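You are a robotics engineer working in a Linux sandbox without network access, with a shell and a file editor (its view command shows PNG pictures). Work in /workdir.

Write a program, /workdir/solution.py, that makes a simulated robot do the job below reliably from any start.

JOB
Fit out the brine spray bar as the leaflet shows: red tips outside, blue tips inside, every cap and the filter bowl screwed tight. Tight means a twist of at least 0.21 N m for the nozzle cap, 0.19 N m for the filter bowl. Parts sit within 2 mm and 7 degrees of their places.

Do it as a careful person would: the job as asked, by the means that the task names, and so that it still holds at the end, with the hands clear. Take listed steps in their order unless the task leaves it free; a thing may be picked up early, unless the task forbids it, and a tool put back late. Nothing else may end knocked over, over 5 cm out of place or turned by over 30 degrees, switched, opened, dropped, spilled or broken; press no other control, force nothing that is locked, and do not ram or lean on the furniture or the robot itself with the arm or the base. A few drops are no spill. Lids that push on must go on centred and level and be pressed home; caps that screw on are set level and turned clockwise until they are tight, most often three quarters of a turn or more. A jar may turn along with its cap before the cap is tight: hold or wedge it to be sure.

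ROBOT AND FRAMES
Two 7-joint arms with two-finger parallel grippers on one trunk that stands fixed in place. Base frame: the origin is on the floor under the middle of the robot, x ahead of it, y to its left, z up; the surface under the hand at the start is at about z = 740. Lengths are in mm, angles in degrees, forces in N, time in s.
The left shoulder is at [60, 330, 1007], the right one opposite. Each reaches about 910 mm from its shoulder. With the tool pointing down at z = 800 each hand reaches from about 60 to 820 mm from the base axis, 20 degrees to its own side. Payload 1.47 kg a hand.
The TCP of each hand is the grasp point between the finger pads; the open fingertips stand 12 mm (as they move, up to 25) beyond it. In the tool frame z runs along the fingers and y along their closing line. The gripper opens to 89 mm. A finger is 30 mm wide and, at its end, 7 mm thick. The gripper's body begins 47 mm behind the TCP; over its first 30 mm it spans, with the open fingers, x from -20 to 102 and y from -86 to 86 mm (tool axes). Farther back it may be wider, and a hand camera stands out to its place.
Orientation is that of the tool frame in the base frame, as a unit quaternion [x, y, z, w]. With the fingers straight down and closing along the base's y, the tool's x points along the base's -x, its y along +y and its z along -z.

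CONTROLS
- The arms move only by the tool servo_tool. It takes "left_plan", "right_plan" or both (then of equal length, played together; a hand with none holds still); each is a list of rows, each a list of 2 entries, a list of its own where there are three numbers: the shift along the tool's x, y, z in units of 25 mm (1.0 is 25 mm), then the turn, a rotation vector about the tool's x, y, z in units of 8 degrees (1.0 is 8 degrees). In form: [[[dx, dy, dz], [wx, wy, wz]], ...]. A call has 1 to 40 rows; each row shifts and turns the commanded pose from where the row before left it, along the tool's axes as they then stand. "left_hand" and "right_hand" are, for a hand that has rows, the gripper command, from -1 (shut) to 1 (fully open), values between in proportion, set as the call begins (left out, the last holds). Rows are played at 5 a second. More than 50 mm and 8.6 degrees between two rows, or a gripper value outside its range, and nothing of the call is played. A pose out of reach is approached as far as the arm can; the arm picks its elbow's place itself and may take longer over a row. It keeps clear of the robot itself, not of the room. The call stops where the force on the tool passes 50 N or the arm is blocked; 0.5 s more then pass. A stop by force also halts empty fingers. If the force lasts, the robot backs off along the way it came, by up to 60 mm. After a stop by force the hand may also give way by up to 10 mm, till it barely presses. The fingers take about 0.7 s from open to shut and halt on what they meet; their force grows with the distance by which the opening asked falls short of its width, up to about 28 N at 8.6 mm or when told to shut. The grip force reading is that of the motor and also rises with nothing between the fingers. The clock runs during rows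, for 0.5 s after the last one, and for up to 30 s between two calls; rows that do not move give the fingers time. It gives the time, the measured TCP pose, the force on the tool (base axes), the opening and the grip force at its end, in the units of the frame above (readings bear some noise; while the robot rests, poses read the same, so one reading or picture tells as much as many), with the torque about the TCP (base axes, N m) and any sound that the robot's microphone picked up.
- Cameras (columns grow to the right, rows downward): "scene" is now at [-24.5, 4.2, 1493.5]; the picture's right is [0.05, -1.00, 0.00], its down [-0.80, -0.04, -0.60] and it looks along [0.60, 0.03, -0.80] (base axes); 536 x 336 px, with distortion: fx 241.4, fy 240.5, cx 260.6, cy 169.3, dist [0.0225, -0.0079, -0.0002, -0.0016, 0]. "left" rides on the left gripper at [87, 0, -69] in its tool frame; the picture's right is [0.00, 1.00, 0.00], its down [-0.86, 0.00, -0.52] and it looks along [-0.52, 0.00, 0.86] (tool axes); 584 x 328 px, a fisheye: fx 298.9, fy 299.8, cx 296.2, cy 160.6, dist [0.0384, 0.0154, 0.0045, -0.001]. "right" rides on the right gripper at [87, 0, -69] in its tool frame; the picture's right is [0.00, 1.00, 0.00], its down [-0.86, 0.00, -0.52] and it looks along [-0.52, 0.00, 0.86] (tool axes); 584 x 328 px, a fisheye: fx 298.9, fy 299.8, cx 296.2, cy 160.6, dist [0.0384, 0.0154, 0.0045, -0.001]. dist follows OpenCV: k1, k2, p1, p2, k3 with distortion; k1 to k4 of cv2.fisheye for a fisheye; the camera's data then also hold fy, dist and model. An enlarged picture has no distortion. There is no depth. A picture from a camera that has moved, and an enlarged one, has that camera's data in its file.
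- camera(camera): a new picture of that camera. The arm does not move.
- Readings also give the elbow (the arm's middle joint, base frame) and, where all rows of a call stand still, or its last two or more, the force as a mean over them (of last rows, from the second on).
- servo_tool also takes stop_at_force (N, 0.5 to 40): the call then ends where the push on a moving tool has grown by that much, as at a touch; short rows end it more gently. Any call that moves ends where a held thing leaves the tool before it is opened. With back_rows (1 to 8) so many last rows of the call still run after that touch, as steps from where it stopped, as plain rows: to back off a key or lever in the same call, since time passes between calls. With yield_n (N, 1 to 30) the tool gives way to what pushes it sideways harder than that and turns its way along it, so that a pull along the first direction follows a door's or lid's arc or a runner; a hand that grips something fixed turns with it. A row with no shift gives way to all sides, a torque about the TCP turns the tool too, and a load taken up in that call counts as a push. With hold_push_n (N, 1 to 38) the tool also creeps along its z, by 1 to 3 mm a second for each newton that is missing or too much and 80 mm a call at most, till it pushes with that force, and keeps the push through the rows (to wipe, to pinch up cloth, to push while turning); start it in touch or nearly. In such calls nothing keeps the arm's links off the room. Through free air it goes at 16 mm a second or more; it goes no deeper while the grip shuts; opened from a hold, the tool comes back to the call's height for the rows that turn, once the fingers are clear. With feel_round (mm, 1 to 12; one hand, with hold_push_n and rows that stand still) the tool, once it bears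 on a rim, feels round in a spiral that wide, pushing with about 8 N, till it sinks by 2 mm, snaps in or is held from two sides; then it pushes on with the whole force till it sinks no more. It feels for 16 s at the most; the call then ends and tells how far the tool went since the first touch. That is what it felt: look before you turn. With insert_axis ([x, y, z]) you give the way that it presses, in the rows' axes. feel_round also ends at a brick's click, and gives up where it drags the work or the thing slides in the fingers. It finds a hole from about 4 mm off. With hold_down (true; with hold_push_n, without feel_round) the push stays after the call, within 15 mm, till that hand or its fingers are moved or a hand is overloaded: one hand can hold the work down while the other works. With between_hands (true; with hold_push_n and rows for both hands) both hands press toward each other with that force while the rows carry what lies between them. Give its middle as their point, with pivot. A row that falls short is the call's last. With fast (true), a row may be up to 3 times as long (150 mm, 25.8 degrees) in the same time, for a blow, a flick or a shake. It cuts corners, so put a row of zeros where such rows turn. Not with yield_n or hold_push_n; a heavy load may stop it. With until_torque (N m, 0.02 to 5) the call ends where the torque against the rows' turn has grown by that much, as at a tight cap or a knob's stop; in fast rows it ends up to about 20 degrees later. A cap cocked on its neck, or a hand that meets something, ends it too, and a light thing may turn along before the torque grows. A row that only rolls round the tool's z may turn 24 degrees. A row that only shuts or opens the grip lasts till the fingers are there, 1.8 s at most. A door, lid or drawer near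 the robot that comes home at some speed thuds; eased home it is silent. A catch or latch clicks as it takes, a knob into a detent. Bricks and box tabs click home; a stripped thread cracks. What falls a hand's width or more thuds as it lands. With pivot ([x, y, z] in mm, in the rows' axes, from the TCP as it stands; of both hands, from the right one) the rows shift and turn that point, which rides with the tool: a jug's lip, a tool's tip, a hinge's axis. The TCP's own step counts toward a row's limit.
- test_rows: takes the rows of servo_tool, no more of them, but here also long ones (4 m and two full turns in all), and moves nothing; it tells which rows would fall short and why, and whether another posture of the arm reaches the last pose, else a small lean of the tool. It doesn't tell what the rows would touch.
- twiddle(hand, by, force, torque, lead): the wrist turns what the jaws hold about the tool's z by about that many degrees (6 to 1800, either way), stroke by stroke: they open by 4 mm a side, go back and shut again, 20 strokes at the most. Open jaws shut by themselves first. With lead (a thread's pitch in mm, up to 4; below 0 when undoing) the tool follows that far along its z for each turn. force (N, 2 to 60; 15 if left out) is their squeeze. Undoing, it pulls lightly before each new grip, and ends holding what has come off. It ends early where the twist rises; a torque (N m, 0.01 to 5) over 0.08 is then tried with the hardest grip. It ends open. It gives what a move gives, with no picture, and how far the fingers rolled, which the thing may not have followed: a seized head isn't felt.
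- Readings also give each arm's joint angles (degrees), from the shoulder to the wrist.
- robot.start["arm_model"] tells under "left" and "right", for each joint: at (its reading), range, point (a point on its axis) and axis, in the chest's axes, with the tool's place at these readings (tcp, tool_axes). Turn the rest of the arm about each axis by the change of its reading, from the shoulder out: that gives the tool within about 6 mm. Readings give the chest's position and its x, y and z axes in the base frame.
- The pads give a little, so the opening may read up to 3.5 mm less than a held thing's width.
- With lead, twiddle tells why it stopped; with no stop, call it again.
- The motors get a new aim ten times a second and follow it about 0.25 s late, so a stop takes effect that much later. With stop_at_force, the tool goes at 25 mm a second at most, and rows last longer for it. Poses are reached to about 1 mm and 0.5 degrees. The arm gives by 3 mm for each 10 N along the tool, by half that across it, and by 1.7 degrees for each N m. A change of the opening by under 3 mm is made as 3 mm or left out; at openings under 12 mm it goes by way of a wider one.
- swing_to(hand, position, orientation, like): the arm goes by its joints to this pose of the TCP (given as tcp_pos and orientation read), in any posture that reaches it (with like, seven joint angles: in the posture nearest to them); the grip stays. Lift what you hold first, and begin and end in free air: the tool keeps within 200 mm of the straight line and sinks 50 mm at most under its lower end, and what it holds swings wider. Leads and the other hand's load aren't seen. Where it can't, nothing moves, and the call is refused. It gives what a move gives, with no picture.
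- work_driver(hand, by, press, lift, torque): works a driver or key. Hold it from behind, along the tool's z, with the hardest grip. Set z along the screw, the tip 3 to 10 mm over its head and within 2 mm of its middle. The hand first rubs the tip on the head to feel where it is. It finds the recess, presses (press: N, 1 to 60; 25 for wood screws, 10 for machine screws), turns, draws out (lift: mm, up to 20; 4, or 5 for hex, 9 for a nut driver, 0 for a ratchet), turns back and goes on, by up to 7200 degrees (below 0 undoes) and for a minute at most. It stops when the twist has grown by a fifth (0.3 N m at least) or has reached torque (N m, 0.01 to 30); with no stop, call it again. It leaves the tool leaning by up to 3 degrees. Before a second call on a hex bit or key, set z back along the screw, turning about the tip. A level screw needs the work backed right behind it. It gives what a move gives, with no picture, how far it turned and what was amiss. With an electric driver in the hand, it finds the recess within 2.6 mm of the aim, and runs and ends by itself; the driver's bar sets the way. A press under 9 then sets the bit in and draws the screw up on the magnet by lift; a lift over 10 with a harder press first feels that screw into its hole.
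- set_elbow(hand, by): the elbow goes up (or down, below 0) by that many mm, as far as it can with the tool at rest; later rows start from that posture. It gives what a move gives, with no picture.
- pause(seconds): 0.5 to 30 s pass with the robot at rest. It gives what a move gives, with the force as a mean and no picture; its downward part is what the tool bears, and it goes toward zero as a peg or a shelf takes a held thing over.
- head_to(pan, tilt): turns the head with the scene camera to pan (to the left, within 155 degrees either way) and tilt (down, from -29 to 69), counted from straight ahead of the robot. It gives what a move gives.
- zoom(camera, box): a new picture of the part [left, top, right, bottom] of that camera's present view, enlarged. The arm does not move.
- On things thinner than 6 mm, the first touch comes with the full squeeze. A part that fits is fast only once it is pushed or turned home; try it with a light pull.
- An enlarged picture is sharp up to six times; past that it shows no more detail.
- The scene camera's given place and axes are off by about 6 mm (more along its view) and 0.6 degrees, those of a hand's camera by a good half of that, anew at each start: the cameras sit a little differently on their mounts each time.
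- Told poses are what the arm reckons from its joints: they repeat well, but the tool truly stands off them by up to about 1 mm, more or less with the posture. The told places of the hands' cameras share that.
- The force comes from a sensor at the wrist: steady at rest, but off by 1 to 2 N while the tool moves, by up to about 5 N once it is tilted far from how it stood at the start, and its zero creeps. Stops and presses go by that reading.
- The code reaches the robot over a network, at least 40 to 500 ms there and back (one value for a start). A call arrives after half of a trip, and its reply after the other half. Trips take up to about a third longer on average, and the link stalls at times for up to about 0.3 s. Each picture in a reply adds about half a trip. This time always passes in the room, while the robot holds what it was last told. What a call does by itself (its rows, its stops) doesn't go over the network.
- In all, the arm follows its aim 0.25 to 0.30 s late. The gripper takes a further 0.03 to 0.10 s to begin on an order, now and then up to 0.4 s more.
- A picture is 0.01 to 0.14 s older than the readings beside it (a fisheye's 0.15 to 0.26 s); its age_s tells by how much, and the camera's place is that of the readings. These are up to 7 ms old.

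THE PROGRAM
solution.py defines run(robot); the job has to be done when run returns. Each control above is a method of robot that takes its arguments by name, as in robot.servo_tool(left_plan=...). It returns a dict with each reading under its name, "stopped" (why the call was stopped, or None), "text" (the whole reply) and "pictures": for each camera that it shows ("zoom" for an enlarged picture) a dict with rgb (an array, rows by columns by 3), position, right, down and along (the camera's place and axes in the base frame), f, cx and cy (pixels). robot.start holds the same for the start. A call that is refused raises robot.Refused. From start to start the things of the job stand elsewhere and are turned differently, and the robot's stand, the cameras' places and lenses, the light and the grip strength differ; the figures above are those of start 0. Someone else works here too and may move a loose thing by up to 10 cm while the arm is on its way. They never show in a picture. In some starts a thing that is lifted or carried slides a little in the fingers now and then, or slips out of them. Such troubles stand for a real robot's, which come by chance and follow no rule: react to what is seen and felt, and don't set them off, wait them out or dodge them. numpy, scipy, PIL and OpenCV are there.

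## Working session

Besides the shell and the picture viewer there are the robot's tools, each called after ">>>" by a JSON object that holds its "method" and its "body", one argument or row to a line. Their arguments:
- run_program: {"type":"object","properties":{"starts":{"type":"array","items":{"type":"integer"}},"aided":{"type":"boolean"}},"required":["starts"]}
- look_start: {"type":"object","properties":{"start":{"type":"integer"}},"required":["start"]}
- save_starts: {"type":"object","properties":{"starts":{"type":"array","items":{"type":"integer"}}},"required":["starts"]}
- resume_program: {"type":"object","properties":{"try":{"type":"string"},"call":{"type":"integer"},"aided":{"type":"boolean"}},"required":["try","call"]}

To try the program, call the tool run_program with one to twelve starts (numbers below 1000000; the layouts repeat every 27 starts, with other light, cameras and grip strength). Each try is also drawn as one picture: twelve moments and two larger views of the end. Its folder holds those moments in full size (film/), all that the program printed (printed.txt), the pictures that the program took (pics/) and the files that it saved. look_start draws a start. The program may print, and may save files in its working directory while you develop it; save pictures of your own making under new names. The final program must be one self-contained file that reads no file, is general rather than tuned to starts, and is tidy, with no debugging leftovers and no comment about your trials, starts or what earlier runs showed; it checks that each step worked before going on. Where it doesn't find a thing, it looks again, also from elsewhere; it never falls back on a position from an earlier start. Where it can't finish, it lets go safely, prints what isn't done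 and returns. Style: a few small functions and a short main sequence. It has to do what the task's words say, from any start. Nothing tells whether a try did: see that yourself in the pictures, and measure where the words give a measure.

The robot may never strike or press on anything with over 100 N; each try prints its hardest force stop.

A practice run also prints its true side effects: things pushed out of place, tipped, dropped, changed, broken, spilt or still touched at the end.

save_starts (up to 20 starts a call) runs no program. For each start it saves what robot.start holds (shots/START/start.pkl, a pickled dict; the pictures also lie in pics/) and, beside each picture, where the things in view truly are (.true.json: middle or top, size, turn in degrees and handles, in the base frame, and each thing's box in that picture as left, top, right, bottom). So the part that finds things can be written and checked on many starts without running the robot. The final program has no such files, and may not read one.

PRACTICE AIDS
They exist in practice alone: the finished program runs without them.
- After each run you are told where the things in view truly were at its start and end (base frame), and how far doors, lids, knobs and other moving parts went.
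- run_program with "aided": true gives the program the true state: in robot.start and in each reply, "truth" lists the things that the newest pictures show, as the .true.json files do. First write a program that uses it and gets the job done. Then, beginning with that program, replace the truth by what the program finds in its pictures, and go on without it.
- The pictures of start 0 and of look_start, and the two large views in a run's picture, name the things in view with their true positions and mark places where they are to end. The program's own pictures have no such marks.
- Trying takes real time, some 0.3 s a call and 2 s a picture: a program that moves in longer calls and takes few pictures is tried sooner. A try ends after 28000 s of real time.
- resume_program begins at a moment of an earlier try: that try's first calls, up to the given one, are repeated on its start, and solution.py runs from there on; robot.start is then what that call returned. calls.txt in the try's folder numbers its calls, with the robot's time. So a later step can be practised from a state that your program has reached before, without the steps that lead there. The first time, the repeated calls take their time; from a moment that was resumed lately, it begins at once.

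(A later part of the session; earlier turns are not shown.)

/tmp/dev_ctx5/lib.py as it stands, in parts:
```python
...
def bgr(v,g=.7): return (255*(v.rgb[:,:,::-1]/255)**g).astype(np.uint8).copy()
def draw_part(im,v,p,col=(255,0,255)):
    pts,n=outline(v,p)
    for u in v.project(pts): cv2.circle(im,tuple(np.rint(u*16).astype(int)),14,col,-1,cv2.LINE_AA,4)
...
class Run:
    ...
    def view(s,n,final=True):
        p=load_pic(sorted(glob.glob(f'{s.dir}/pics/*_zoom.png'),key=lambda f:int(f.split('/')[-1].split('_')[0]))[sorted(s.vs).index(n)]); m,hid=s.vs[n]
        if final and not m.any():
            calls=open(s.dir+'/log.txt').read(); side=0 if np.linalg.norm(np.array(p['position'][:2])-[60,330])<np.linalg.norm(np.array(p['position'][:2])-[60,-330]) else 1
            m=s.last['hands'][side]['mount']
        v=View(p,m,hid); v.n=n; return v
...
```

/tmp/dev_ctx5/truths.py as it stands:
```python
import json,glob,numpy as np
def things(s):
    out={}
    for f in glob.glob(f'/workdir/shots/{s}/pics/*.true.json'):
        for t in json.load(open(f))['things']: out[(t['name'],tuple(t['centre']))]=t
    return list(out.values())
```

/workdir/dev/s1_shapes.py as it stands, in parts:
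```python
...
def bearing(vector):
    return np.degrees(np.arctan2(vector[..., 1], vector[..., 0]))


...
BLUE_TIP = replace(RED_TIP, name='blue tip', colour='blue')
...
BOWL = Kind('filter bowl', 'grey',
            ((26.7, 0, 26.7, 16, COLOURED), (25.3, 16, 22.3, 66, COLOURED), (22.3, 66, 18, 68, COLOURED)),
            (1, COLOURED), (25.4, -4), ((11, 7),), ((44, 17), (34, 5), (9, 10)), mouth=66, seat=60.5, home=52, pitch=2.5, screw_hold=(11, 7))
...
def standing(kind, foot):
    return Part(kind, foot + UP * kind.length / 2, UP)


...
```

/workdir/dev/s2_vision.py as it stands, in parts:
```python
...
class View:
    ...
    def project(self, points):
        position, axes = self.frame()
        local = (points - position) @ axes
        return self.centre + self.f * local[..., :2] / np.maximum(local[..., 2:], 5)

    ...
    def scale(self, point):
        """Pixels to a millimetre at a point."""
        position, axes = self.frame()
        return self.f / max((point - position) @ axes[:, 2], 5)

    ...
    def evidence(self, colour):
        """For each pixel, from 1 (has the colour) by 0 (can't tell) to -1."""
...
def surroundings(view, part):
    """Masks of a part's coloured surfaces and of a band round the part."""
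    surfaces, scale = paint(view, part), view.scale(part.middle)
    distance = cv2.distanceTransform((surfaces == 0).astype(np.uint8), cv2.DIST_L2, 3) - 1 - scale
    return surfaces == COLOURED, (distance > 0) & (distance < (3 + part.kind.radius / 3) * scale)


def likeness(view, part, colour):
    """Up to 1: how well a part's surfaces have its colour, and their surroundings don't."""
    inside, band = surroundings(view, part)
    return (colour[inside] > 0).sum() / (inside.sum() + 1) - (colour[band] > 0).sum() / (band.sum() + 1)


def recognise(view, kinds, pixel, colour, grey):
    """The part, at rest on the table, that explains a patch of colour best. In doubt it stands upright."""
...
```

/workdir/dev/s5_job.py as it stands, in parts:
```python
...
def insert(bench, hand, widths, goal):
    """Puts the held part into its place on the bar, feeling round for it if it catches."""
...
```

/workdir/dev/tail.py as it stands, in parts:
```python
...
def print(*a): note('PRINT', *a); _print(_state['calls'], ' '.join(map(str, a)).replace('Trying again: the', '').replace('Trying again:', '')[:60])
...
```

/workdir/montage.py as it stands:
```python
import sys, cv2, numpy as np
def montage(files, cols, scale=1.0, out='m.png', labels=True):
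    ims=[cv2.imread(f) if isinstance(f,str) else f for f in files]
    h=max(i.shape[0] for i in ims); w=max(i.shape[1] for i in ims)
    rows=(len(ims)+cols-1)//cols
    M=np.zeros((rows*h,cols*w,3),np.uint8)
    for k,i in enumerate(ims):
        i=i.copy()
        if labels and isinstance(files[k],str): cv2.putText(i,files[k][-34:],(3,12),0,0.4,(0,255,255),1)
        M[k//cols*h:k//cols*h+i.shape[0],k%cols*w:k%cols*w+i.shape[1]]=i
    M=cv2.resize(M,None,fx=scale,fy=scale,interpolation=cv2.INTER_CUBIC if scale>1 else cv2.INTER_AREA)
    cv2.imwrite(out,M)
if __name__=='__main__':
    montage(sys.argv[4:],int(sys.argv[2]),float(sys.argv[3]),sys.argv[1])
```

>>> {"method": "run_program", "body": {
  "starts": [4,6,9,12,13,14,16,19]
}}

```text
start 4: the program ran to its end; ended at 1578 s after 771 calls; force stops 0; side effects: none; picture: runs/025_start4/film.png
truly, at the start (base frame, mm): tip strainer middle [395.0, 24.0, 754.0], turned -49.0 degrees; red spray tip middle [276.0, -282.0, 749.0], turned -43.0 degrees; tip strainer middle [423.0, 139.0, 754.0], turned -39.0 degrees; blue spray tip middle [412.0, -85.0, 749.0], turned 150.0 degrees; tip strainer middle [352.0, 152.0, 754.0], turned 161.0 degrees; blue spray tip middle [419.0, -121.0, 749.0], turned -1.0 degrees; tip strainer middle [495.0, -301.0, 754.0], turned 142.0 degrees; red spray tip middle [242.0, -30.0, 749.0], turned 110.0 degrees; filter screen middle [420.0, 81.0, 770.0], turned 48.0 degrees; nozzle cap middle [308.0, -197.0, 748.0], turned -127.0 degrees; nozzle cap middle [548.0, 66.0, 748.0], turned -66.0 degrees; nozzle cap middle [232.0, -335.0, 748.0], turned 123.0 degrees; nozzle cap middle [325.0, -270.0, 748.0], turned 100.0 degrees; filter bowl middle [235.0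, -105.0, 765.0], turned 108.0 degrees; strainer block middle [340.0, 20.0, 749.0], turned -90.0 degrees; leaflet middle [673.0, -255.0, 873.0], turned -100.0 degrees
truly, at the end (base frame, mm): tip strainer middle [450.0, -315.0, 802.0], turned -95.0 degrees; red spray tip middle [450.0, -315.0, 825.0], turned -42.0 degrees; tip strainer middle [450.0, -76.0, 802.0], turned -33.0 degrees; blue spray tip middle [450.0, -155.0, 825.0], turned 101.0 degrees; tip strainer middle [450.0, -155.0, 802.0], turned 138.0 degrees; blue spray tip middle [450.0, -235.0, 825.0], turned -58.0 degrees; tip strainer middle [450.0, -235.0, 802.0], turned 168.0 degrees; red spray tip middle [450.0, -75.0, 825.0], turned 103.0 degrees; filter screen middle [451.0, 20.0, 822.0], turned 58.0 degrees; nozzle cap middle [450.0, -155.0, 814.0], turned 41.0 degrees; nozzle cap middle [450.0, -75.0, 814.0], turned 112.0 degrees; nozzle cap middle [450.0, -315.0, 814.0], turned -59.0 degrees; nozzle cap middle [450.0, -235.0, 814.0], turned -86.0 degrees; filter bowl middle [450.0, 20.0, 826.0], turned -76.0 degrees

start 6: the program ran to its end; ended at 1472 s after 767 calls; force stops 0; side effects: none; picture: runs/025_start6/film.png
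truly, at the start (base frame, mm): tip strainer middle [750.0, 178.0, 754.0], turned 27.0 degrees; red spray tip middle [708.0, -311.0, 749.0], turned 138.0 degrees; tip strainer middle [655.0, 5.0, 754.0], turned -58.0 degrees; blue spray tip middle [596.0, -30.0, 749.0], turned -42.0 degrees; tip strainer middle [640.0, 413.0, 754.0], turned 45.0 degrees; tip strainer middle [652.0, -139.0, 754.0], turned 153.0 degrees; red spray tip middle [579.0, -316.0, 749.0], turned -167.0 degrees; filter screen middle [624.0, -189.0, 770.0], turned -106.0 degrees; nozzle cap middle [671.0, 188.0, 748.0], turned 19.0 degrees; nozzle cap middle [498.0, -38.0, 748.0], turned 153.0 degrees; nozzle cap middle [586.0, -86.0, 748.0], turned -83.0 degrees; nozzle cap middle [539.0, -152.0, 748.0], turned 66.0 degrees; filter bowl middle [505.0, 180.0, 765.0], turned 12.0 degrees; strainer block middle [590.0, 120.0, 749.0], turned -90.0 degrees
truly, at the end (base frame, mm): tip strainer middle [700.0, -135.0, 802.0], turned 34.0 degrees; red spray tip middle [700.0, 25.0, 825.0], turned 96.0 degrees; tip strainer middle [700.0, -55.0, 802.0], turned -56.0 degrees; blue spray tip middle [700.0, -55.0, 825.0], turned -34.0 degrees; tip strainer middle [700.0, 25.0, 802.0], turned -176.0 degrees; blue spray tip middle [700.0, -135.0, 825.0], turned 88.0 degrees; tip strainer middle [700.0, -215.0, 802.0], turned 163.0 degrees; red spray tip middle [700.0, -215.0, 825.0], turned -171.0 degrees; filter screen middle [700.0, 120.0, 822.0], turned -46.0 degrees; nozzle cap middle [700.0, 25.0, 814.0], turned -157.0 degrees; nozzle cap middle [700.0, -55.0, 814.0], turned -23.0 degrees; nozzle cap middle [700.0, -135.0, 814.0], turned 157.0 degrees; nozzle cap middle [700.0, -215.0, 814.0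], turned -44.0 degrees; filter bowl middle [700.0, 120.0, 826.0], turned -157.0 degrees

start 9: the program ran to its end; ended at 1465 s after 788 calls; force stops 0; side effects: none; picture: runs/025_start9/film.png
truly, at the start (base frame, mm): tip strainer middle [514.0, 6.0, 754.0], turned 147.0 degrees; red spray tip middle [730.0, -356.0, 749.0], turned -88.0 degrees; tip strainer middle [447.0, 80.0, 754.0], turned 52.0 degrees; blue spray tip middle [440.0, -237.0, 749.0], turned 134.0 degrees; tip strainer middle [719.0, 247.0, 754.0], turned -37.0 degrees; blue spray tip middle [750.0, -165.0, 749.0], turned 31.0 degrees; tip strainer middle [445.0, 145.0, 754.0], turned 84.0 degrees; red spray tip middle [544.0, -370.0, 749.0], turned 31.0 degrees; filter screen middle [478.0, -61.0, 770.0], turned -15.0 degrees; nozzle cap middle [649.0, 309.0, 748.0], turned -62.0 degrees; nozzle cap middle [485.0, 286.0, 748.0], turned 38.0 degrees; nozzle cap middle [733.0, -76.0, 748.0], turned -128.0 degrees; nozzle cap middle [493.0, -237.0, 748.0], turned -65.0 degrees; filter bowl middle [571.0, -142.0, 765.0], turned 28.0 degrees; strainer block middle [540.0, 120.0, 749.0], turned -90.0 degrees
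truly, at the end (base frame, mm): tip strainer middle [650.0, -215.0, 802.0], turned 142.0 degrees; red spray tip middle [650.0, 24.0, 825.0], turned -98.0 degrees; tip strainer middle [649.0, -135.0, 802.0], turned 50.0 degrees; blue spray tip middle [650.0, -136.0, 825.0], turned 115.0 degrees; tip strainer middle [650.0, 25.0, 802.0], turned -36.0 degrees; tip strainer middle [650.0, -55.0, 802.0], turned 76.0 degrees; red spray tip middle [650.0, -215.0, 825.0], turned 21.0 degrees; filter screen middle [650.0, 120.0, 822.0], turned -25.0 degrees; nozzle cap middle [650.0, 25.0, 814.0], turned -34.0 degrees; nozzle cap middle [650.0, -55.0, 814.0], turned -171.0 degrees; nozzle cap middle [650.0, -135.0, 814.0], turned 130.0 degrees; nozzle cap middle [650.0, -215.0, 814.0], turned -143.0 degrees; filter bowl middle [650.0, 120.0, 826.0], turned 62.0 degrees

start 12: the program ran to its end; ended at 1514 s after 769 calls; force stops 0; side effects: none; picture: runs/025_start12/film.png
truly, at the start (base frame, mm): red spray tip middle [285.0, -654.0, 749.0], turned -48.0 degrees; tip strainer middle [511.0, -413.0, 754.0], turned 164.0 degrees; blue spray tip middle [473.0, -304.0, 749.0], turned -170.0 degrees; tip strainer middle [477.0, -355.0, 754.0], turned -33.0 degrees; blue spray tip middle [428.0, -719.0, 749.0], turned -49.0 degrees; tip strainer middle [825.0, -167.0, 754.0], turned 6.0 degrees; red spray tip middle [574.0, -454.0, 749.0], turned -68.0 degrees; filter screen middle [809.0, -433.0, 770.0], turned 20.0 degrees; nozzle cap middle [660.0, -138.0, 748.0], turned -134.0 degrees; nozzle cap middle [691.0, -190.0, 748.0], turned -69.0 degrees; nozzle cap middle [375.0, -740.0, 748.0], turned 69.0 degrees; nozzle cap middle [303.0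, -567.0, 748.0], turned -146.0 degrees; filter bowl middle [382.0, -416.0, 765.0], turned 120.0 degrees
truly, at the end (base frame, mm): red spray tip middle [449.0, -612.0, 825.0], turned -46.0 degrees; tip strainer middle [449.0, -611.0, 802.0], turned 159.0 degrees; blue spray tip middle [563.0, -498.0, 825.0], turned -167.0 degrees; tip strainer middle [505.0, -556.0, 802.0], turned -30.0 degrees; blue spray tip middle [506.0, -555.0, 825.0], turned -65.0 degrees; tip strainer middle [618.0, -442.0, 802.0], turned 1.0 degrees; red spray tip middle [618.0, -442.0, 825.0], turned -95.0 degrees; filter screen middle [686.0, -375.0, 822.0], turned 25.0 degrees; nozzle cap middle [619.0, -442.0, 814.0], turned 55.0 degrees; nozzle cap middle [562.0, -499.0, 814.0], turned 119.0 degrees; nozzle cap middle [449.0, -612.0, 814.0], turned -105.0 degrees; nozzle cap middle [506.0, -555.0, 814.0], turned 51.0 degrees; filter bowl middle [686.0, -375.0, 826.0], turned -72.0 degrees
82  strainer is not between the fingers.

start 13: the program ran to its end; ended at 1520 s after 835 calls; force stops 0; side effects: none; picture: runs/025_start13/film.png
truly, at the start (base frame, mm): tip strainer middle [732.0, 249.0, 754.0], turned 54.0 degrees; red spray tip middle [487.0, -72.0, 749.0], turned 154.0 degrees; tip strainer middle [375.0, 321.0, 754.0], turned -142.0 degrees; blue spray tip middle [544.0, -203.0, 749.0], turned 42.0 degrees; tip strainer middle [391.0, -70.0, 754.0], turned 61.0 degrees; blue spray tip middle [372.0, -29.0, 749.0], turned -82.0 degrees; tip strainer middle [380.0, 76.0, 754.0], turned 15.0 degrees; red spray tip middle [611.0, -20.0, 749.0], turned 104.0 degrees; filter screen middle [583.0, 198.0, 770.0], turned 110.0 degrees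; nozzle cap middle [593.0, 279.0, 748.0], turned 137.0 degrees; nozzle cap middle [604.0, 387.0, 748.0], turned 101.0 degrees; nozzle cap middle [453.0, -264.0, 748.0], turned 120.0 degrees; nozzle cap middle [523.0, 77.0, 748.0], turned -111.0 degrees; filter bowl middle [327.0, 159.0, 765.0], turned 79.0 degrees; strainer block middle [440.0, 220.0, 749.0], turned -90.0 degrees
truly, at the end (base frame, mm): tip strainer middle [550.0, 45.0, 802.0], turned 55.0 degrees; red spray tip middle [550.0, -115.0, 825.0], turned 126.0 degrees; tip strainer middle [550.0, 125.0, 802.0], turned -143.0 degrees; blue spray tip middle [550.0, -35.0, 824.0], turned 15.0 degrees; tip strainer middle [550.0, -115.0, 802.0], turned 63.0 degrees; blue spray tip middle [550.0, 45.0, 825.0], turned -91.0 degrees; tip strainer middle [550.0, -35.0, 802.0], turned 7.0 degrees; red spray tip middle [550.0, 125.0, 825.0], turned 94.0 degrees; filter screen middle [550.0, 219.0, 822.0], turned 109.0 degrees; nozzle cap middle [550.0, 45.0, 814.0], turned -107.0 degrees; nozzle cap middle [550.0, 125.0, 814.0], turned -173.0 degrees; nozzle cap middle [550.0, -115.0, 814.0], turned -2.0 degrees; nozzle cap middle [550.0, -35.0, 814.0], turned 163.0 degrees; filter bowl middle [550.0, 220.0, 826.0], turned -109.0 degrees
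206  fingers did not shut on the strainer.
234  strainer is not between the fingers.

start 14: the program ran to its end; ended at 2675 s after 1401 calls; force stops 0; side effects: none; picture: runs/025_start14/film.png
truly, at the start (base frame, mm): tip strainer middle [635.0, 241.0, 754.0], turned -133.0 degrees; red spray tip middle [683.0, -368.0, 749.0], turned -97.0 degrees; blue spray tip middle [452.0, -79.0, 749.0], turned 142.0 degrees; tip strainer middle [514.0, 194.0, 754.0], turned 155.0 degrees; blue spray tip middle [612.0, -49.0, 749.0], turned -119.0 degrees; tip strainer middle [445.0, -212.0, 754.0], turned -115.0 degrees; red spray tip middle [593.0, -85.0, 749.0], turned -16.0 degrees; filter screen middle [578.0, 255.0, 770.0], turned -3.0 degrees; nozzle cap middle [509.0, 292.0, 748.0], turned 135.0 degrees; nozzle cap middle [688.0, 194.0, 748.0], turned 173.0 degrees; nozzle cap middle [568.0, -254.0, 748.0], turned -66.0 degrees; nozzle cap middle [765.0, -429.0, 748.0], turned 35.0 degrees; filter bowl middle [513.0, -157.0, 765.0], turned 165.0 degrees; strainer block middle [540.0, 70.0, 749.0], turned -90.0 degrees
truly, at the end (base frame, mm): tip strainer middle [650.0, -25.0, 802.0], turned -79.0 degrees; blue spray tip middle [650.0, -185.0, 825.0], turned 127.0 degrees; tip strainer middle [649.0, -105.0, 802.0], turned 132.0 degrees; blue spray tip middle [650.0, -105.0, 825.0], turned -169.0 degrees; tip strainer middle [650.0, -265.0, 802.0], turned -126.0 degrees; red spray tip middle [650.0, -25.0, 825.0], turned -28.0 degrees; filter screen middle [578.0, 255.0, 770.0], turned -3.0 degrees; nozzle cap middle [650.0, -25.0, 814.0], turned -38.0 degrees; nozzle cap middle [650.0, -105.0, 814.0], turned -11.0 degrees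; nozzle cap middle [650.0, -185.0, 814.0], turned 101.0 degrees; nozzle cap middle [650.0, -265.0, 814.0], turned -148.0 degrees; filter bowl middle [407.0, -135.0, 766.0], turned 126.0 degrees
333  blue tip is not between the fingers.
654  filter bowl slipped out of the fingers.
719  no filter bowl was found.
784  no filter bowl was found.
848  no filter bowl was found.
913  no filter bowl was found.
980  no filter bowl was found.
1052  no filter bowl was found.
1122  no filter bowl was found.
1192  no filter bowl was found.
1261  no filter bowl was found.
1328  no filter bowl was found.
1397  no filter bowl was found.
1397 Stopped: no filter bowl was found. Not done: filter screen,

start 16: the program ran to its end; ended at 1746 s after 860 calls; force stops 0; side effects: none; picture: runs/025_start16/film.png
truly, at the start (base frame, mm): tip strainer middle [690.0, 461.0, 754.0], turned -15.0 degrees; red spray tip middle [743.0, 262.0, 749.0], turned -177.0 degrees; tip strainer middle [749.0, 107.0, 754.0], turned 7.0 degrees; blue spray tip middle [628.0, -92.0, 749.0], turned -39.0 degrees; tip strainer middle [475.0, 55.0, 754.0], turned 60.0 degrees; blue spray tip middle [625.0, -298.0, 749.0], turned -49.0 degrees; tip strainer middle [763.0, 322.0, 754.0], turned 153.0 degrees; red spray tip middle [533.0, -153.0, 749.0], turned 98.0 degrees; filter screen middle [655.0, 53.0, 770.0], turned -29.0 degrees; nozzle cap middle [629.0, 527.0, 748.0], turned 17.0 degrees; nozzle cap middle [763.0, 386.0, 748.0], turned 54.0 degrees; nozzle cap middle [840.0, -147.0, 748.0], turned -178.0 degrees; nozzle cap middle [596.0, -201.0, 748.0], turned 93.0 degrees; filter bowl middle [671.0, 290.0, 765.0], turned 70.0 degrees; strainer block middle [590.0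, 220.0, 749.0], turned -90.0 degrees
truly, at the end (base frame, mm): tip strainer middle [700.0, 125.0, 802.0], turned -8.0 degrees; red spray tip middle [700.0, 125.0, 825.0], turned -98.0 degrees; blue spray tip middle [700.0, 45.0, 825.0], turned -36.0 degrees; tip strainer middle [700.0, -115.0, 802.0], turned 73.0 degrees; blue spray tip middle [700.0, -35.0, 825.0], turned -61.0 degrees; tip strainer middle [700.0, 45.0, 802.0], turned 158.0 degrees; red spray tip middle [700.0, -115.0, 825.0], turned 86.0 degrees; filter screen middle [700.0, 219.0, 822.0], turned -38.0 degrees; nozzle cap middle [700.0, 125.0, 814.0], turned 149.0 degrees; nozzle cap middle [700.0, 45.0, 814.0], turned 174.0 degrees; nozzle cap middle [700.0, -35.0, 814.0], turned 38.0 degrees; nozzle cap middle [700.0, -115.0, 814.0], turned -23.0 degrees; filter bowl middle [700.0, 220.0, 826.0], turned 122.0 degrees
490 The cap left the fingers early; looking whether it fell into
493  cap does not sit in its place.
767  filter bowl does not go into its place.

start 19: the program ran to its end; ended at 1873 s after 941 calls; force stops 0; side effects: none; picture: runs/025_start19/film.png
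truly, at the start (base frame, mm): tip strainer middle [459.0, 66.0, 754.0], turned 56.0 degrees; red spray tip middle [579.0, -38.0, 749.0], turned -168.0 degrees; tip strainer middle [380.0, 35.0, 754.0], turned -12.0 degrees; blue spray tip middle [578.0, -83.0, 749.0], turned -124.0 degrees; tip strainer middle [503.0, 247.0, 754.0], turned -79.0 degrees; blue spray tip middle [538.0, 64.0, 749.0], turned 38.0 degrees; tip strainer middle [432.0, -49.0, 754.0], turned 91.0 degrees; red spray tip middle [350.0, -179.0, 749.0], turned -58.0 degrees; filter screen middle [282.0, 221.0, 770.0], turned 48.0 degrees; nozzle cap middle [454.0, 240.0, 748.0], turned -59.0 degrees; nozzle cap middle [284.0, 322.0, 748.0], turned 152.0 degrees; nozzle cap middle [455.0, -121.0, 748.0], turned 157.0 degrees; nozzle cap middle [395.0, -282.0, 748.0], turned 66.0 degrees; filter bowl middle [294.0, -13.0, 765.0], turned -59.0 degrees; strainer block middle [390.0, 170.0, 749.0], turned -90.0 degrees; leaflet middle [712.0, 116.0, 873.0], turned -88.0 degrees
truly, at the end (base frame, mm): tip strainer middle [500.0, -5.0, 802.0], turned 54.0 degrees; red spray tip middle [500.0, 75.0, 825.0], turned -143.0 degrees; tip strainer middle [500.0, -85.0, 802.0], turned -12.0 degrees; blue spray tip middle [500.0, -5.0, 825.0], turned -127.0 degrees; tip strainer middle [501.0, 75.0, 802.0], turned -81.0 degrees; blue spray tip middle [500.0, -85.0, 825.0], turned 1.0 degrees; tip strainer middle [500.0, -165.0, 802.0], turned 87.0 degrees; red spray tip middle [500.0, -165.0, 824.0], turned -69.0 degrees; filter screen middle [500.0, 170.0, 822.0], turned 39.0 degrees; nozzle cap middle [500.0, -5.0, 814.0], turned 135.0 degrees; nozzle cap middle [500.0, 75.0, 814.0], turned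 -68.0 degrees; nozzle cap middle [500.0, -85.0, 814.0], turned -52.0 degrees; nozzle cap middle [500.0, -165.0, 814.0], turned -119.0 degrees; filter bowl middle [500.0, 170.0, 826.0], turned 153.0 degrees
333  blue tip is not between the fingers.
393  blue tip is not between the fingers.
422  blue tip is not between the fingers.
449  blue tip is not between the fingers.
477  blue tip is not between the fingers.
505  blue tip is not between the fingers.
```

```bash
cd /workdir; W=200 dev/lg 025_start14 630 722 "settle|place_fixture|elbow" | head -50; echo; W=200 dev/lg 025_start19 320 395 "settle|place_fixture|elbow|detect" | head -40
```

```text
 632 1185 refine V632 <cap [650.0, -265.51, 814.0] t0.0 b0 s0.00> -> <cap [650.05, -265.73, 814.01] t0.7 b122 s0.94> 
 632 1185 inspect right cap 335 66 -> None 
 632 1185 <screw -> True 
 632 1185 > fit filter bowl None
 633 1185 choose_grasp <filter bowl [510.08, -155.92, 765.4] t94.0 b163 s0.66> None -> (G[right [495.3 -151.3 767.4 162.9 0. 64. ] rel141 (65, 47) held[5. -0. 14.8]], Goal[[450.2 9.4] None 0]) 
 634 1187 > look_at right [495.3 -151.3 767.4 162.9 0. 64. ] <filter bowl [510.08, -155.92, 765.4] t94.0 b163 s0.66>
 638 1192 detect V638 -> (<filter bowl [511.16, -157.07, 765.41] t94.0 b165 s0.99>) 
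 638 1192 <look_at -> <filter bowl [511.16, -157.07, 765.41] t94.0 b165 s0.99> 
 639 1192 choose_grasp <filter bowl [511.16, -157.07, 765.41] t94.0 b165 s0.99> None -> (G[right [496.8 -153.2 768.5 165. 0. 52. ] rel143 (65, 47) held[6.7 -0. 13.6]], Goal[[450.2 9.4] None 0]) 
 639 1192 > take G[right [496.8 -153.2 768.5 165. 0. 52. ] rel143 (65, 47) held[6.7 -0. 13.6]]
 640 1194 grip 65 -> None w65.3 gf0.0 
 646 1204 refine V646 <filter bowl [511.16, -157.07, 765.41] t94.0 b165 s0.99> -> <filter bowl [511.9, -156.7, 765.43] t94.0 b165 s0.97> 
 646 1204 refine V646 <filter bowl [511.9, -156.7, 765.43] t94.0 b165 s0.97> -> <filter bowl [511.99, -156.8, 766.09] t94.0 b165 s0.98> 
 651 1210 grip 0 -> None w49.9 gf27.7 
 653 1213 > set_down right (65, 47) Goal[[450.2 9.4] None 0]
 654 1214 stopped: in row 4 (right hand): the held thing left the tool; the commanded 
 654 1214 GO from [497.5 -153. 800.4 165. -0. 51.9] to [497.5 -153. 882.9 165. -0. 51.9] at [497.3 -153.5 882.3 164.8 -0.3 52.2] w28.5 F[0.1, -0.2, -0.8] Tz0.02 q[-96.7, 35.4, 131.5] e1301 time_s: 121
 654 1214 ! set_down Trouble('the filter bowl slipped out of the fingers')
 654 1214 PRINT Trying again: the filter bowl slipped out of the fingers.
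 654 1214 > take_stock 
 670 1245 detect V659 -> (<filter screen [577.06, 253.57, 770.0] t0.0 b-110 s0.78>) 
 670 1245 detect V662 -> () 
 670 1245 detect V667 -> (<filter screen [575.88, 258.02, 770.0] t0.0 b-84 s0.45>) 
 670 1245 detect V670 -> () 
 670 1245 <take_stock -> None 
 674 1259 detect V674 -> () 
 678 1271 detect V678 -> () 
 682 1283 detect V682 -> (<filter screen [578.01, 255.79, 770.0] t0.0 b-75 s0.95>) 
 684 1286 detect V684 -> (<filter screen [579.97, 256.44, 770.0] t0.0 b-116 s0.95>) 
 688 1298 detect V688 -> () 
 690 1300 detect V690 -> () 
 694 1311 detect V694 -> (<filter screen [578.55, 254.99, 770.0] t0.2 b-118 s0.93>) 
 696 1313 detect V696 -> () 
 698 1315 detect V698 -> () 
 702 1324 detect V702 -> () 
 704 1326 detect V704 -> () 
 706 1329 detect V706 -> () 
 708 1331 detect V708 -> () 
 711 1335 detect V711 -> () 
 713 1337 detect V713 -> () 
 715 1340 detect V715 -> () 
 717 1342 detect V717 -> () 
 719 1344 detect V719 -> () 
 719 1344 PRINT Trying again: no filter bowl was found.
 719 1344 > take_stock 

 320 529 refine V320 <red tip [500.31, -165.16, 825.0] t0.0 b0 s0.00> -> <red tip [500.41, -164.9, 824.97] t0.9 b3 s1.00> 
 320 529 inspect right red tip 335 76 -> None 
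 320 529 > fit blue tip 175
 321 529 choose_grasp <blue tip [539.16, 62.76, 749.0] t0.0 b83 s0.77> 175 -> (G[right [545.1 61.7 772. 349.9 0. 0. ] rel311 (27, 12) held[6. -0. 23.]], Goal[[500.7 -4.9] 175 0.0]) (5.9s)
 322 537 > look_at right [545.1 61.7 772. 349.9 0. 0. ] <blue tip [539.16, 62.76, 749.0] t0.0 b83 s0.77>
 326 545 <look_at -> <blue tip [539.16, 62.76, 749.0] t0.0 b83 s0.77> 
 327 545 choose_grasp <blue tip [539.16, 62.76, 749.0] t0.0 b83 s0.77> 175 -> (G[right [545.1 61.7 772. 349.9 0. 0. ] rel311 (27, 12) held[6. -0. 23.]], Goal[[500.7 -4.9] 175 0.0]) (5.4s)
 327 545 > take G[right [545.1 61.7 772. 349.9 0. 0. ] rel311 (27, 12) held[6. -0. 23.]]
 328 552 grip 27 -> None w26.7 gf0.1 
 333 561 refine V333 <blue tip [539.16, 62.76, 749.0] t0.0 b83 s0.77> -> <blue tip [537.39, 60.39, 749.0] t0.0 b70 s0.04> 
 333 561 likeness -> 0.00 
 333 561 ! take Trouble('the blue tip is not between the fingers')
 333 561 PRINT Trying again: the blue tip is not between the fingers.
 333 561 > take_stock 
 349 592 <take_stock -> None 
 350 592 choose_grasp <blue tip [580.64, -82.5, 749.0] t0.0 b-105 s0.63> 175 -> (G[right [576.1 -78.6 772. 139.9 0. 0. ] rel114 (27, 12) held[6. -0. 23.]], Goal[[500.7 -4.9] 175 0.0]) (1.7s)
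 351 600 > look_at right [576.1 -78.6 772. 139.9 0. 0. ] <blue tip [580.64, -82.5, 749.0] t0.0 b-105 s0.63>
 353 602 <look_at -> <blue tip [579.79, -83.73, 749.0] t0.0 b-176 s0.85> 
 354 602 choose_grasp <blue tip [579.79, -83.73, 749.0] t0.0 b-176 s0.85> 175 -> (G[right [575.2 -79.9 772. 139.9 0. 0. ] rel114 (27, 12) held[6. -0. 23.]], Goal[[500.7 -4.9] 175 0.0]) (1.3s)
 354 602 > take G[right [575.2 -79.9 772. 139.9 0. 0. ] rel114 (27, 12) held[6. -0. 23.]]
 355 606 grip 27 -> None w27.1 gf0.2 
 360 614 refine V360 <blue tip [579.79, -83.73, 749.0] t0.0 b-176 s0.85> -> <blue tip [579.25, -83.96, 748.99] t0.0 b106 s0.99> 
 360 614 refine V360 <blue tip [579.25, -83.96, 748.99] t0.0 b106 s0.99> -> <blue tip [579.01, -83.77, 748.63] t0.0 b100 s0.99> 
 365 619 grip 0 -> None w11.9 gf26.2 
 367 622 > insert right (27, 12) Goal[[500.7 -4.9] 175 0.0]
 370 625 refine V370 <blue tip [499.98, -4.51, 863.42] t0.3 b140 s0.99> -> <blue tip [499.79, -4.46, 863.42] t0.4 b162 s0.99> 
 370 625 examine_load -> None <blue tip [5.42, 0.08, 23.68] t179.6 b158 s0.99>[-0.006, 0.002, -1.0] 
 372 629 feel [496.7 -1.4 857.7 140. 0.1 -0.3] -> False at [496.5 -0.8 857.4 139.9 0.4 -0.4] w11.9 F[-0.5, -0.3, 0.2] Tz0.0 q[-14.4, 52.8, 86.8] e1254 
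 377 634 feel [496.7 -1.4 846.7 140. 0.1 -0.3] -> False at [497. -1.5 848.3 139.9 0.3 -0.4] w11.9 F[-0.3, -0.1, 2.2] Tz-0.01 q[-15.0, 51.5, 87.1] e1252 
 380 637 refine V380 <blue tip [500.69, -4.91, 825.0] t0.0 b0 s0.00> -> <blue tip [500.76, -4.94, 824.46] t1.6 b-46 s0.98> 
 380 637 inspect right blue tip 175 76 -> None 
 380 637 > fit blue tip 255
 381 637 choose_grasp <blue tip [539.21, 62.73, 749.0] t0.0 b41 s0.55> 255 -> (G[right [545.1 61.7 772. 349.9 0. 0. ] rel311 (27, 12) held[6. -0. 23.]], Goal[[500.5 -85. ] 255 0.0]) (5.7s)
 382 644 > look_at right [545.1 61.7 772. 349.9 0. 0. ] <blue tip [539.21, 62.73, 749.0] t0.0 b41 s0.55>
 386 654 <look_at -> <blue tip [539.21, 62.73, 749.0] t0.0 b41 s0.55> 
 387 654 choose_grasp <blue tip [539.21, 62.73, 749.0] t0.0 b41 s0.55> 255 -> (G[right [545.1 61.7 772. 349.9 0. 0. ] rel311 (27, 12) held[6. -0. 23.]], Goal[[500.5 -85. ] 255 0.0]) (5.1s)
 387 654 > take G[right [545.1 61.7 772. 349.9 0. 0. ] rel311 (27, 12) held[6. -0. 23.]]
 388 660 grip 27 -> None w26.7 gf0.0 
 393 669 refine V393 <blue tip [539.21, 62.73, 749.0] t0.0 b41 s0.55> -> <blue tip [537.99, 59.5, 749.0] t0.0 b33 s0.05> 
 393 669 likeness -> 0.00 
```

```bash
cd /workdir; rm -f v/a.png; cat > /tmp/a.py <<'EOF'
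import sys,re; sys.path.insert(0,'dev')
from lib import *
r=Run('025_start19'); ims=[]
for n in (326,333):
    v=r.view(n); im=bgr(v); draw_part(im,v,standing(BLUE_TIP,np.array([538,64,740.]))); ims.append(im)
print([l for l in open(r.dir+'/log.txt') if 'detect V326' in l])
r=Run('025_start14'); P=np.array([407,-135,766.])
for n in sorted(r.vs):
    if 655<n<720:
        v=r.view(n); u=v.project(P); h,w=v.value.shape
        if 30<u[0]<w-30 and 30<u[1]<h-30: print(n,u,v.scale(P),(w,h)); ims.append(bgr(v))
ims=[cv2.resize(i,(int(i.shape[1]*400/i.shape[0]),400)) for i in ims[:6]]
rows=[np.hstack(ims[:3]),np.hstack(ims[3:6])]; W=max(x.shape[1] for x in rows)
cv2.imwrite('v/a.png',np.vstack([np.pad(x,((0,0),(0,W-x.shape[1]),(0,0))) for x in rows]))
EOF
python3 /tmp/a.py
```

```text
[' 326    545     detect V326 -> (<blue tip [578.3, -82.22, 749.0] t0.0 b153 s0.91>, <blue tip [537.5, 64.76, 749.0] t0.0 b63 s0.54>)  \n']
662 [ 57.16 257.16] 0.8137371048709899 (584, 584)
667 [545.34  93.76] 1.053270816850404 (584, 584)
706 [391.17 382.  ] 2.3450372407394076 (584, 584)
```

View /workdir/v/a.png

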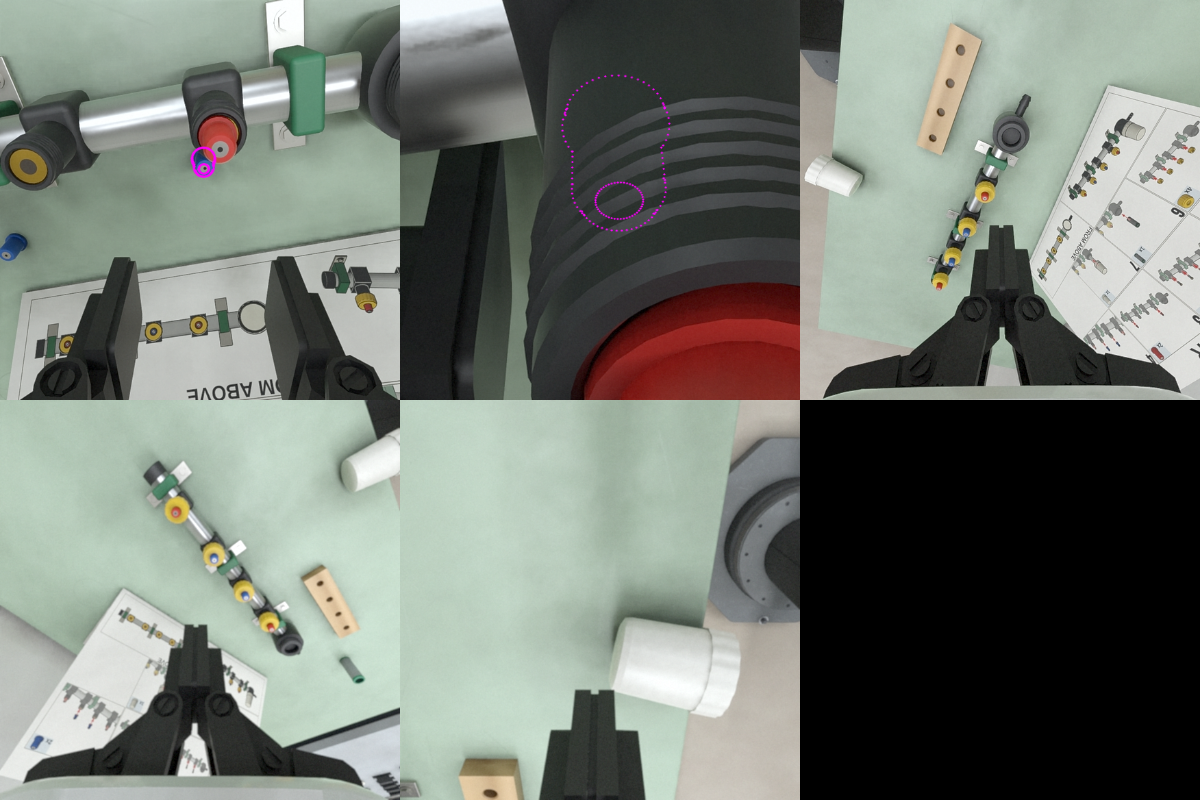

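```bash
cd /workdir; rm -f v/a.png; cat > /tmp/a.py <<'EOF'
import sys,re; sys.path.insert(0,'dev')
from lib import *
r=Run('025_start14'); P=np.array([407,-135,766.]); ims=[]
for n in (662,667,706):
    v=r.view(n); e=v.evidence('grey'); t=v.evidence('table')
    ims.append(np.dstack([(e>0.3)*255,(t>0)*120,np.clip((v.value+1)*160,0,255)*(e>.3)]).astype(np.uint8))
    u=v.project(P).astype(int); print(n,[ (v.a[y,x].round(2),v.b[y,x].round(2),v.value[y,x].round(2)) for x,y in [u]+([(520,500),(560,400),(470,380)] if n==706 else [(10,400),(10,200)] if n==662 else [(578,140)])])
    for thr in (0,):
        keen=e.copy(); p=recognise(v,[BOWL],u.astype(float),keen,np.maximum(e,v.evidence('dim'))); band=surroundings(v,p)[1]; print(p.middle,p.tilt,bearing(p.axis),p.score,likeness(v,p,e),(t[band]>0).mean())
cv2.imwrite('v/a.png',np.hstack([cv2.resize(i,(400,400)) for i in ims]))
EOF
python3 /tmp/a.py; cat dev/t4.py | head -30
```

```text
662 [(np.float32(0.12), np.float32(0.08), np.float32(0.18)), (np.float32(0.18), np.float32(0.04), np.float32(-0.06)), (np.float32(0.19), np.float32(0.02), np.float32(-0.19))]
[ 395.71 -140.43  765.4 ] 94.00337924861756 -10.130457213348215 0.6370370370370371 0.4935437212249303 0.45663716814159294
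667 [(np.float32(0.12), np.float32(0.1), np.float32(0.28)), (np.float32(0.14), np.float32(0.02), np.float32(-0.19))]
[ 383.64 -133.58  765.4 ] 93.99980269553441 176.62599083705206 0.6447368421052632 0.8049088333441518 0.6444929116684842
706 [(np.float32(0.12), np.float32(0.1), np.float32(0.17)), (np.float32(0.19), np.float32(0.05), np.float32(-0.08)), (np.float32(0.18), np.float32(0.03), np.float32(-0.15)), (np.float32(0.12), np.float32(0.09), np.float32(0.11))]
[363.13 -82.48 765.4 ] 93.99995969491525 -86.57552805206305 0.28 0.24032193022656756 0.15215411558669
from lib import *
from truths import things
import re
def survey_views(r):
    log=open(r.dir+'/log.txt').read(); return [int(x) for x in re.findall(r'detect V(\d+)',log)[:4]]
def fake(r,n):
    b=Bench.__new__(Bench); b.__dict__.update(r.state(n)); b.hands=[]; b.loose=[]; return b
def compare(parts,T,tol=6):
    out=[]; left=list(parts)
    for t in T:
        if t['name'] not in NAMES: continue
        c=[p for p in left if p.kind is NAMES[t['name']] and apart(p.middle,np.array(t['centre']))<25]
        if not c: out.append(f"MISS {t['name']} {t['centre'][:2]}"); continue
        p=min(c,key=lambda p:apart(p.middle,np.array(t['centre']))); left.remove(p); e=apart(p.middle,np.array(t['centre']))
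        if e>tol or abs(p.tilt-t['tilt'])>10 or (t['tilt']>45 and abs(wrapped(bearing(p.axis)-t['yaw']))>8): out.append(f"BAD {t['name']} {t['centre'][:2]} e{e:.0f} t{p.tilt:.0f} b{bearing(p.axis):.0f}/{t['yaw']}")
    return out+[f'EXTRA {p.kind.name} {p.middle[:2].round()} t{p.tilt:.0f} s{p.score:.2f}' for p in left]
if __name__=='__main__':
  for name in sorted(sum([glob.glob('/workdir/runs/'+a) for a in sys.argv[1:]],[])):
    r=Run(name.split('/')[-1]); b=fake(r,0); t=time.time()
    for n in survey_views(r): b.notice(r.view(n))
    print(r.start,len(b.loose),f'{time.time()-t:.0f}s',compare(b.loose,things(r.start)))
```

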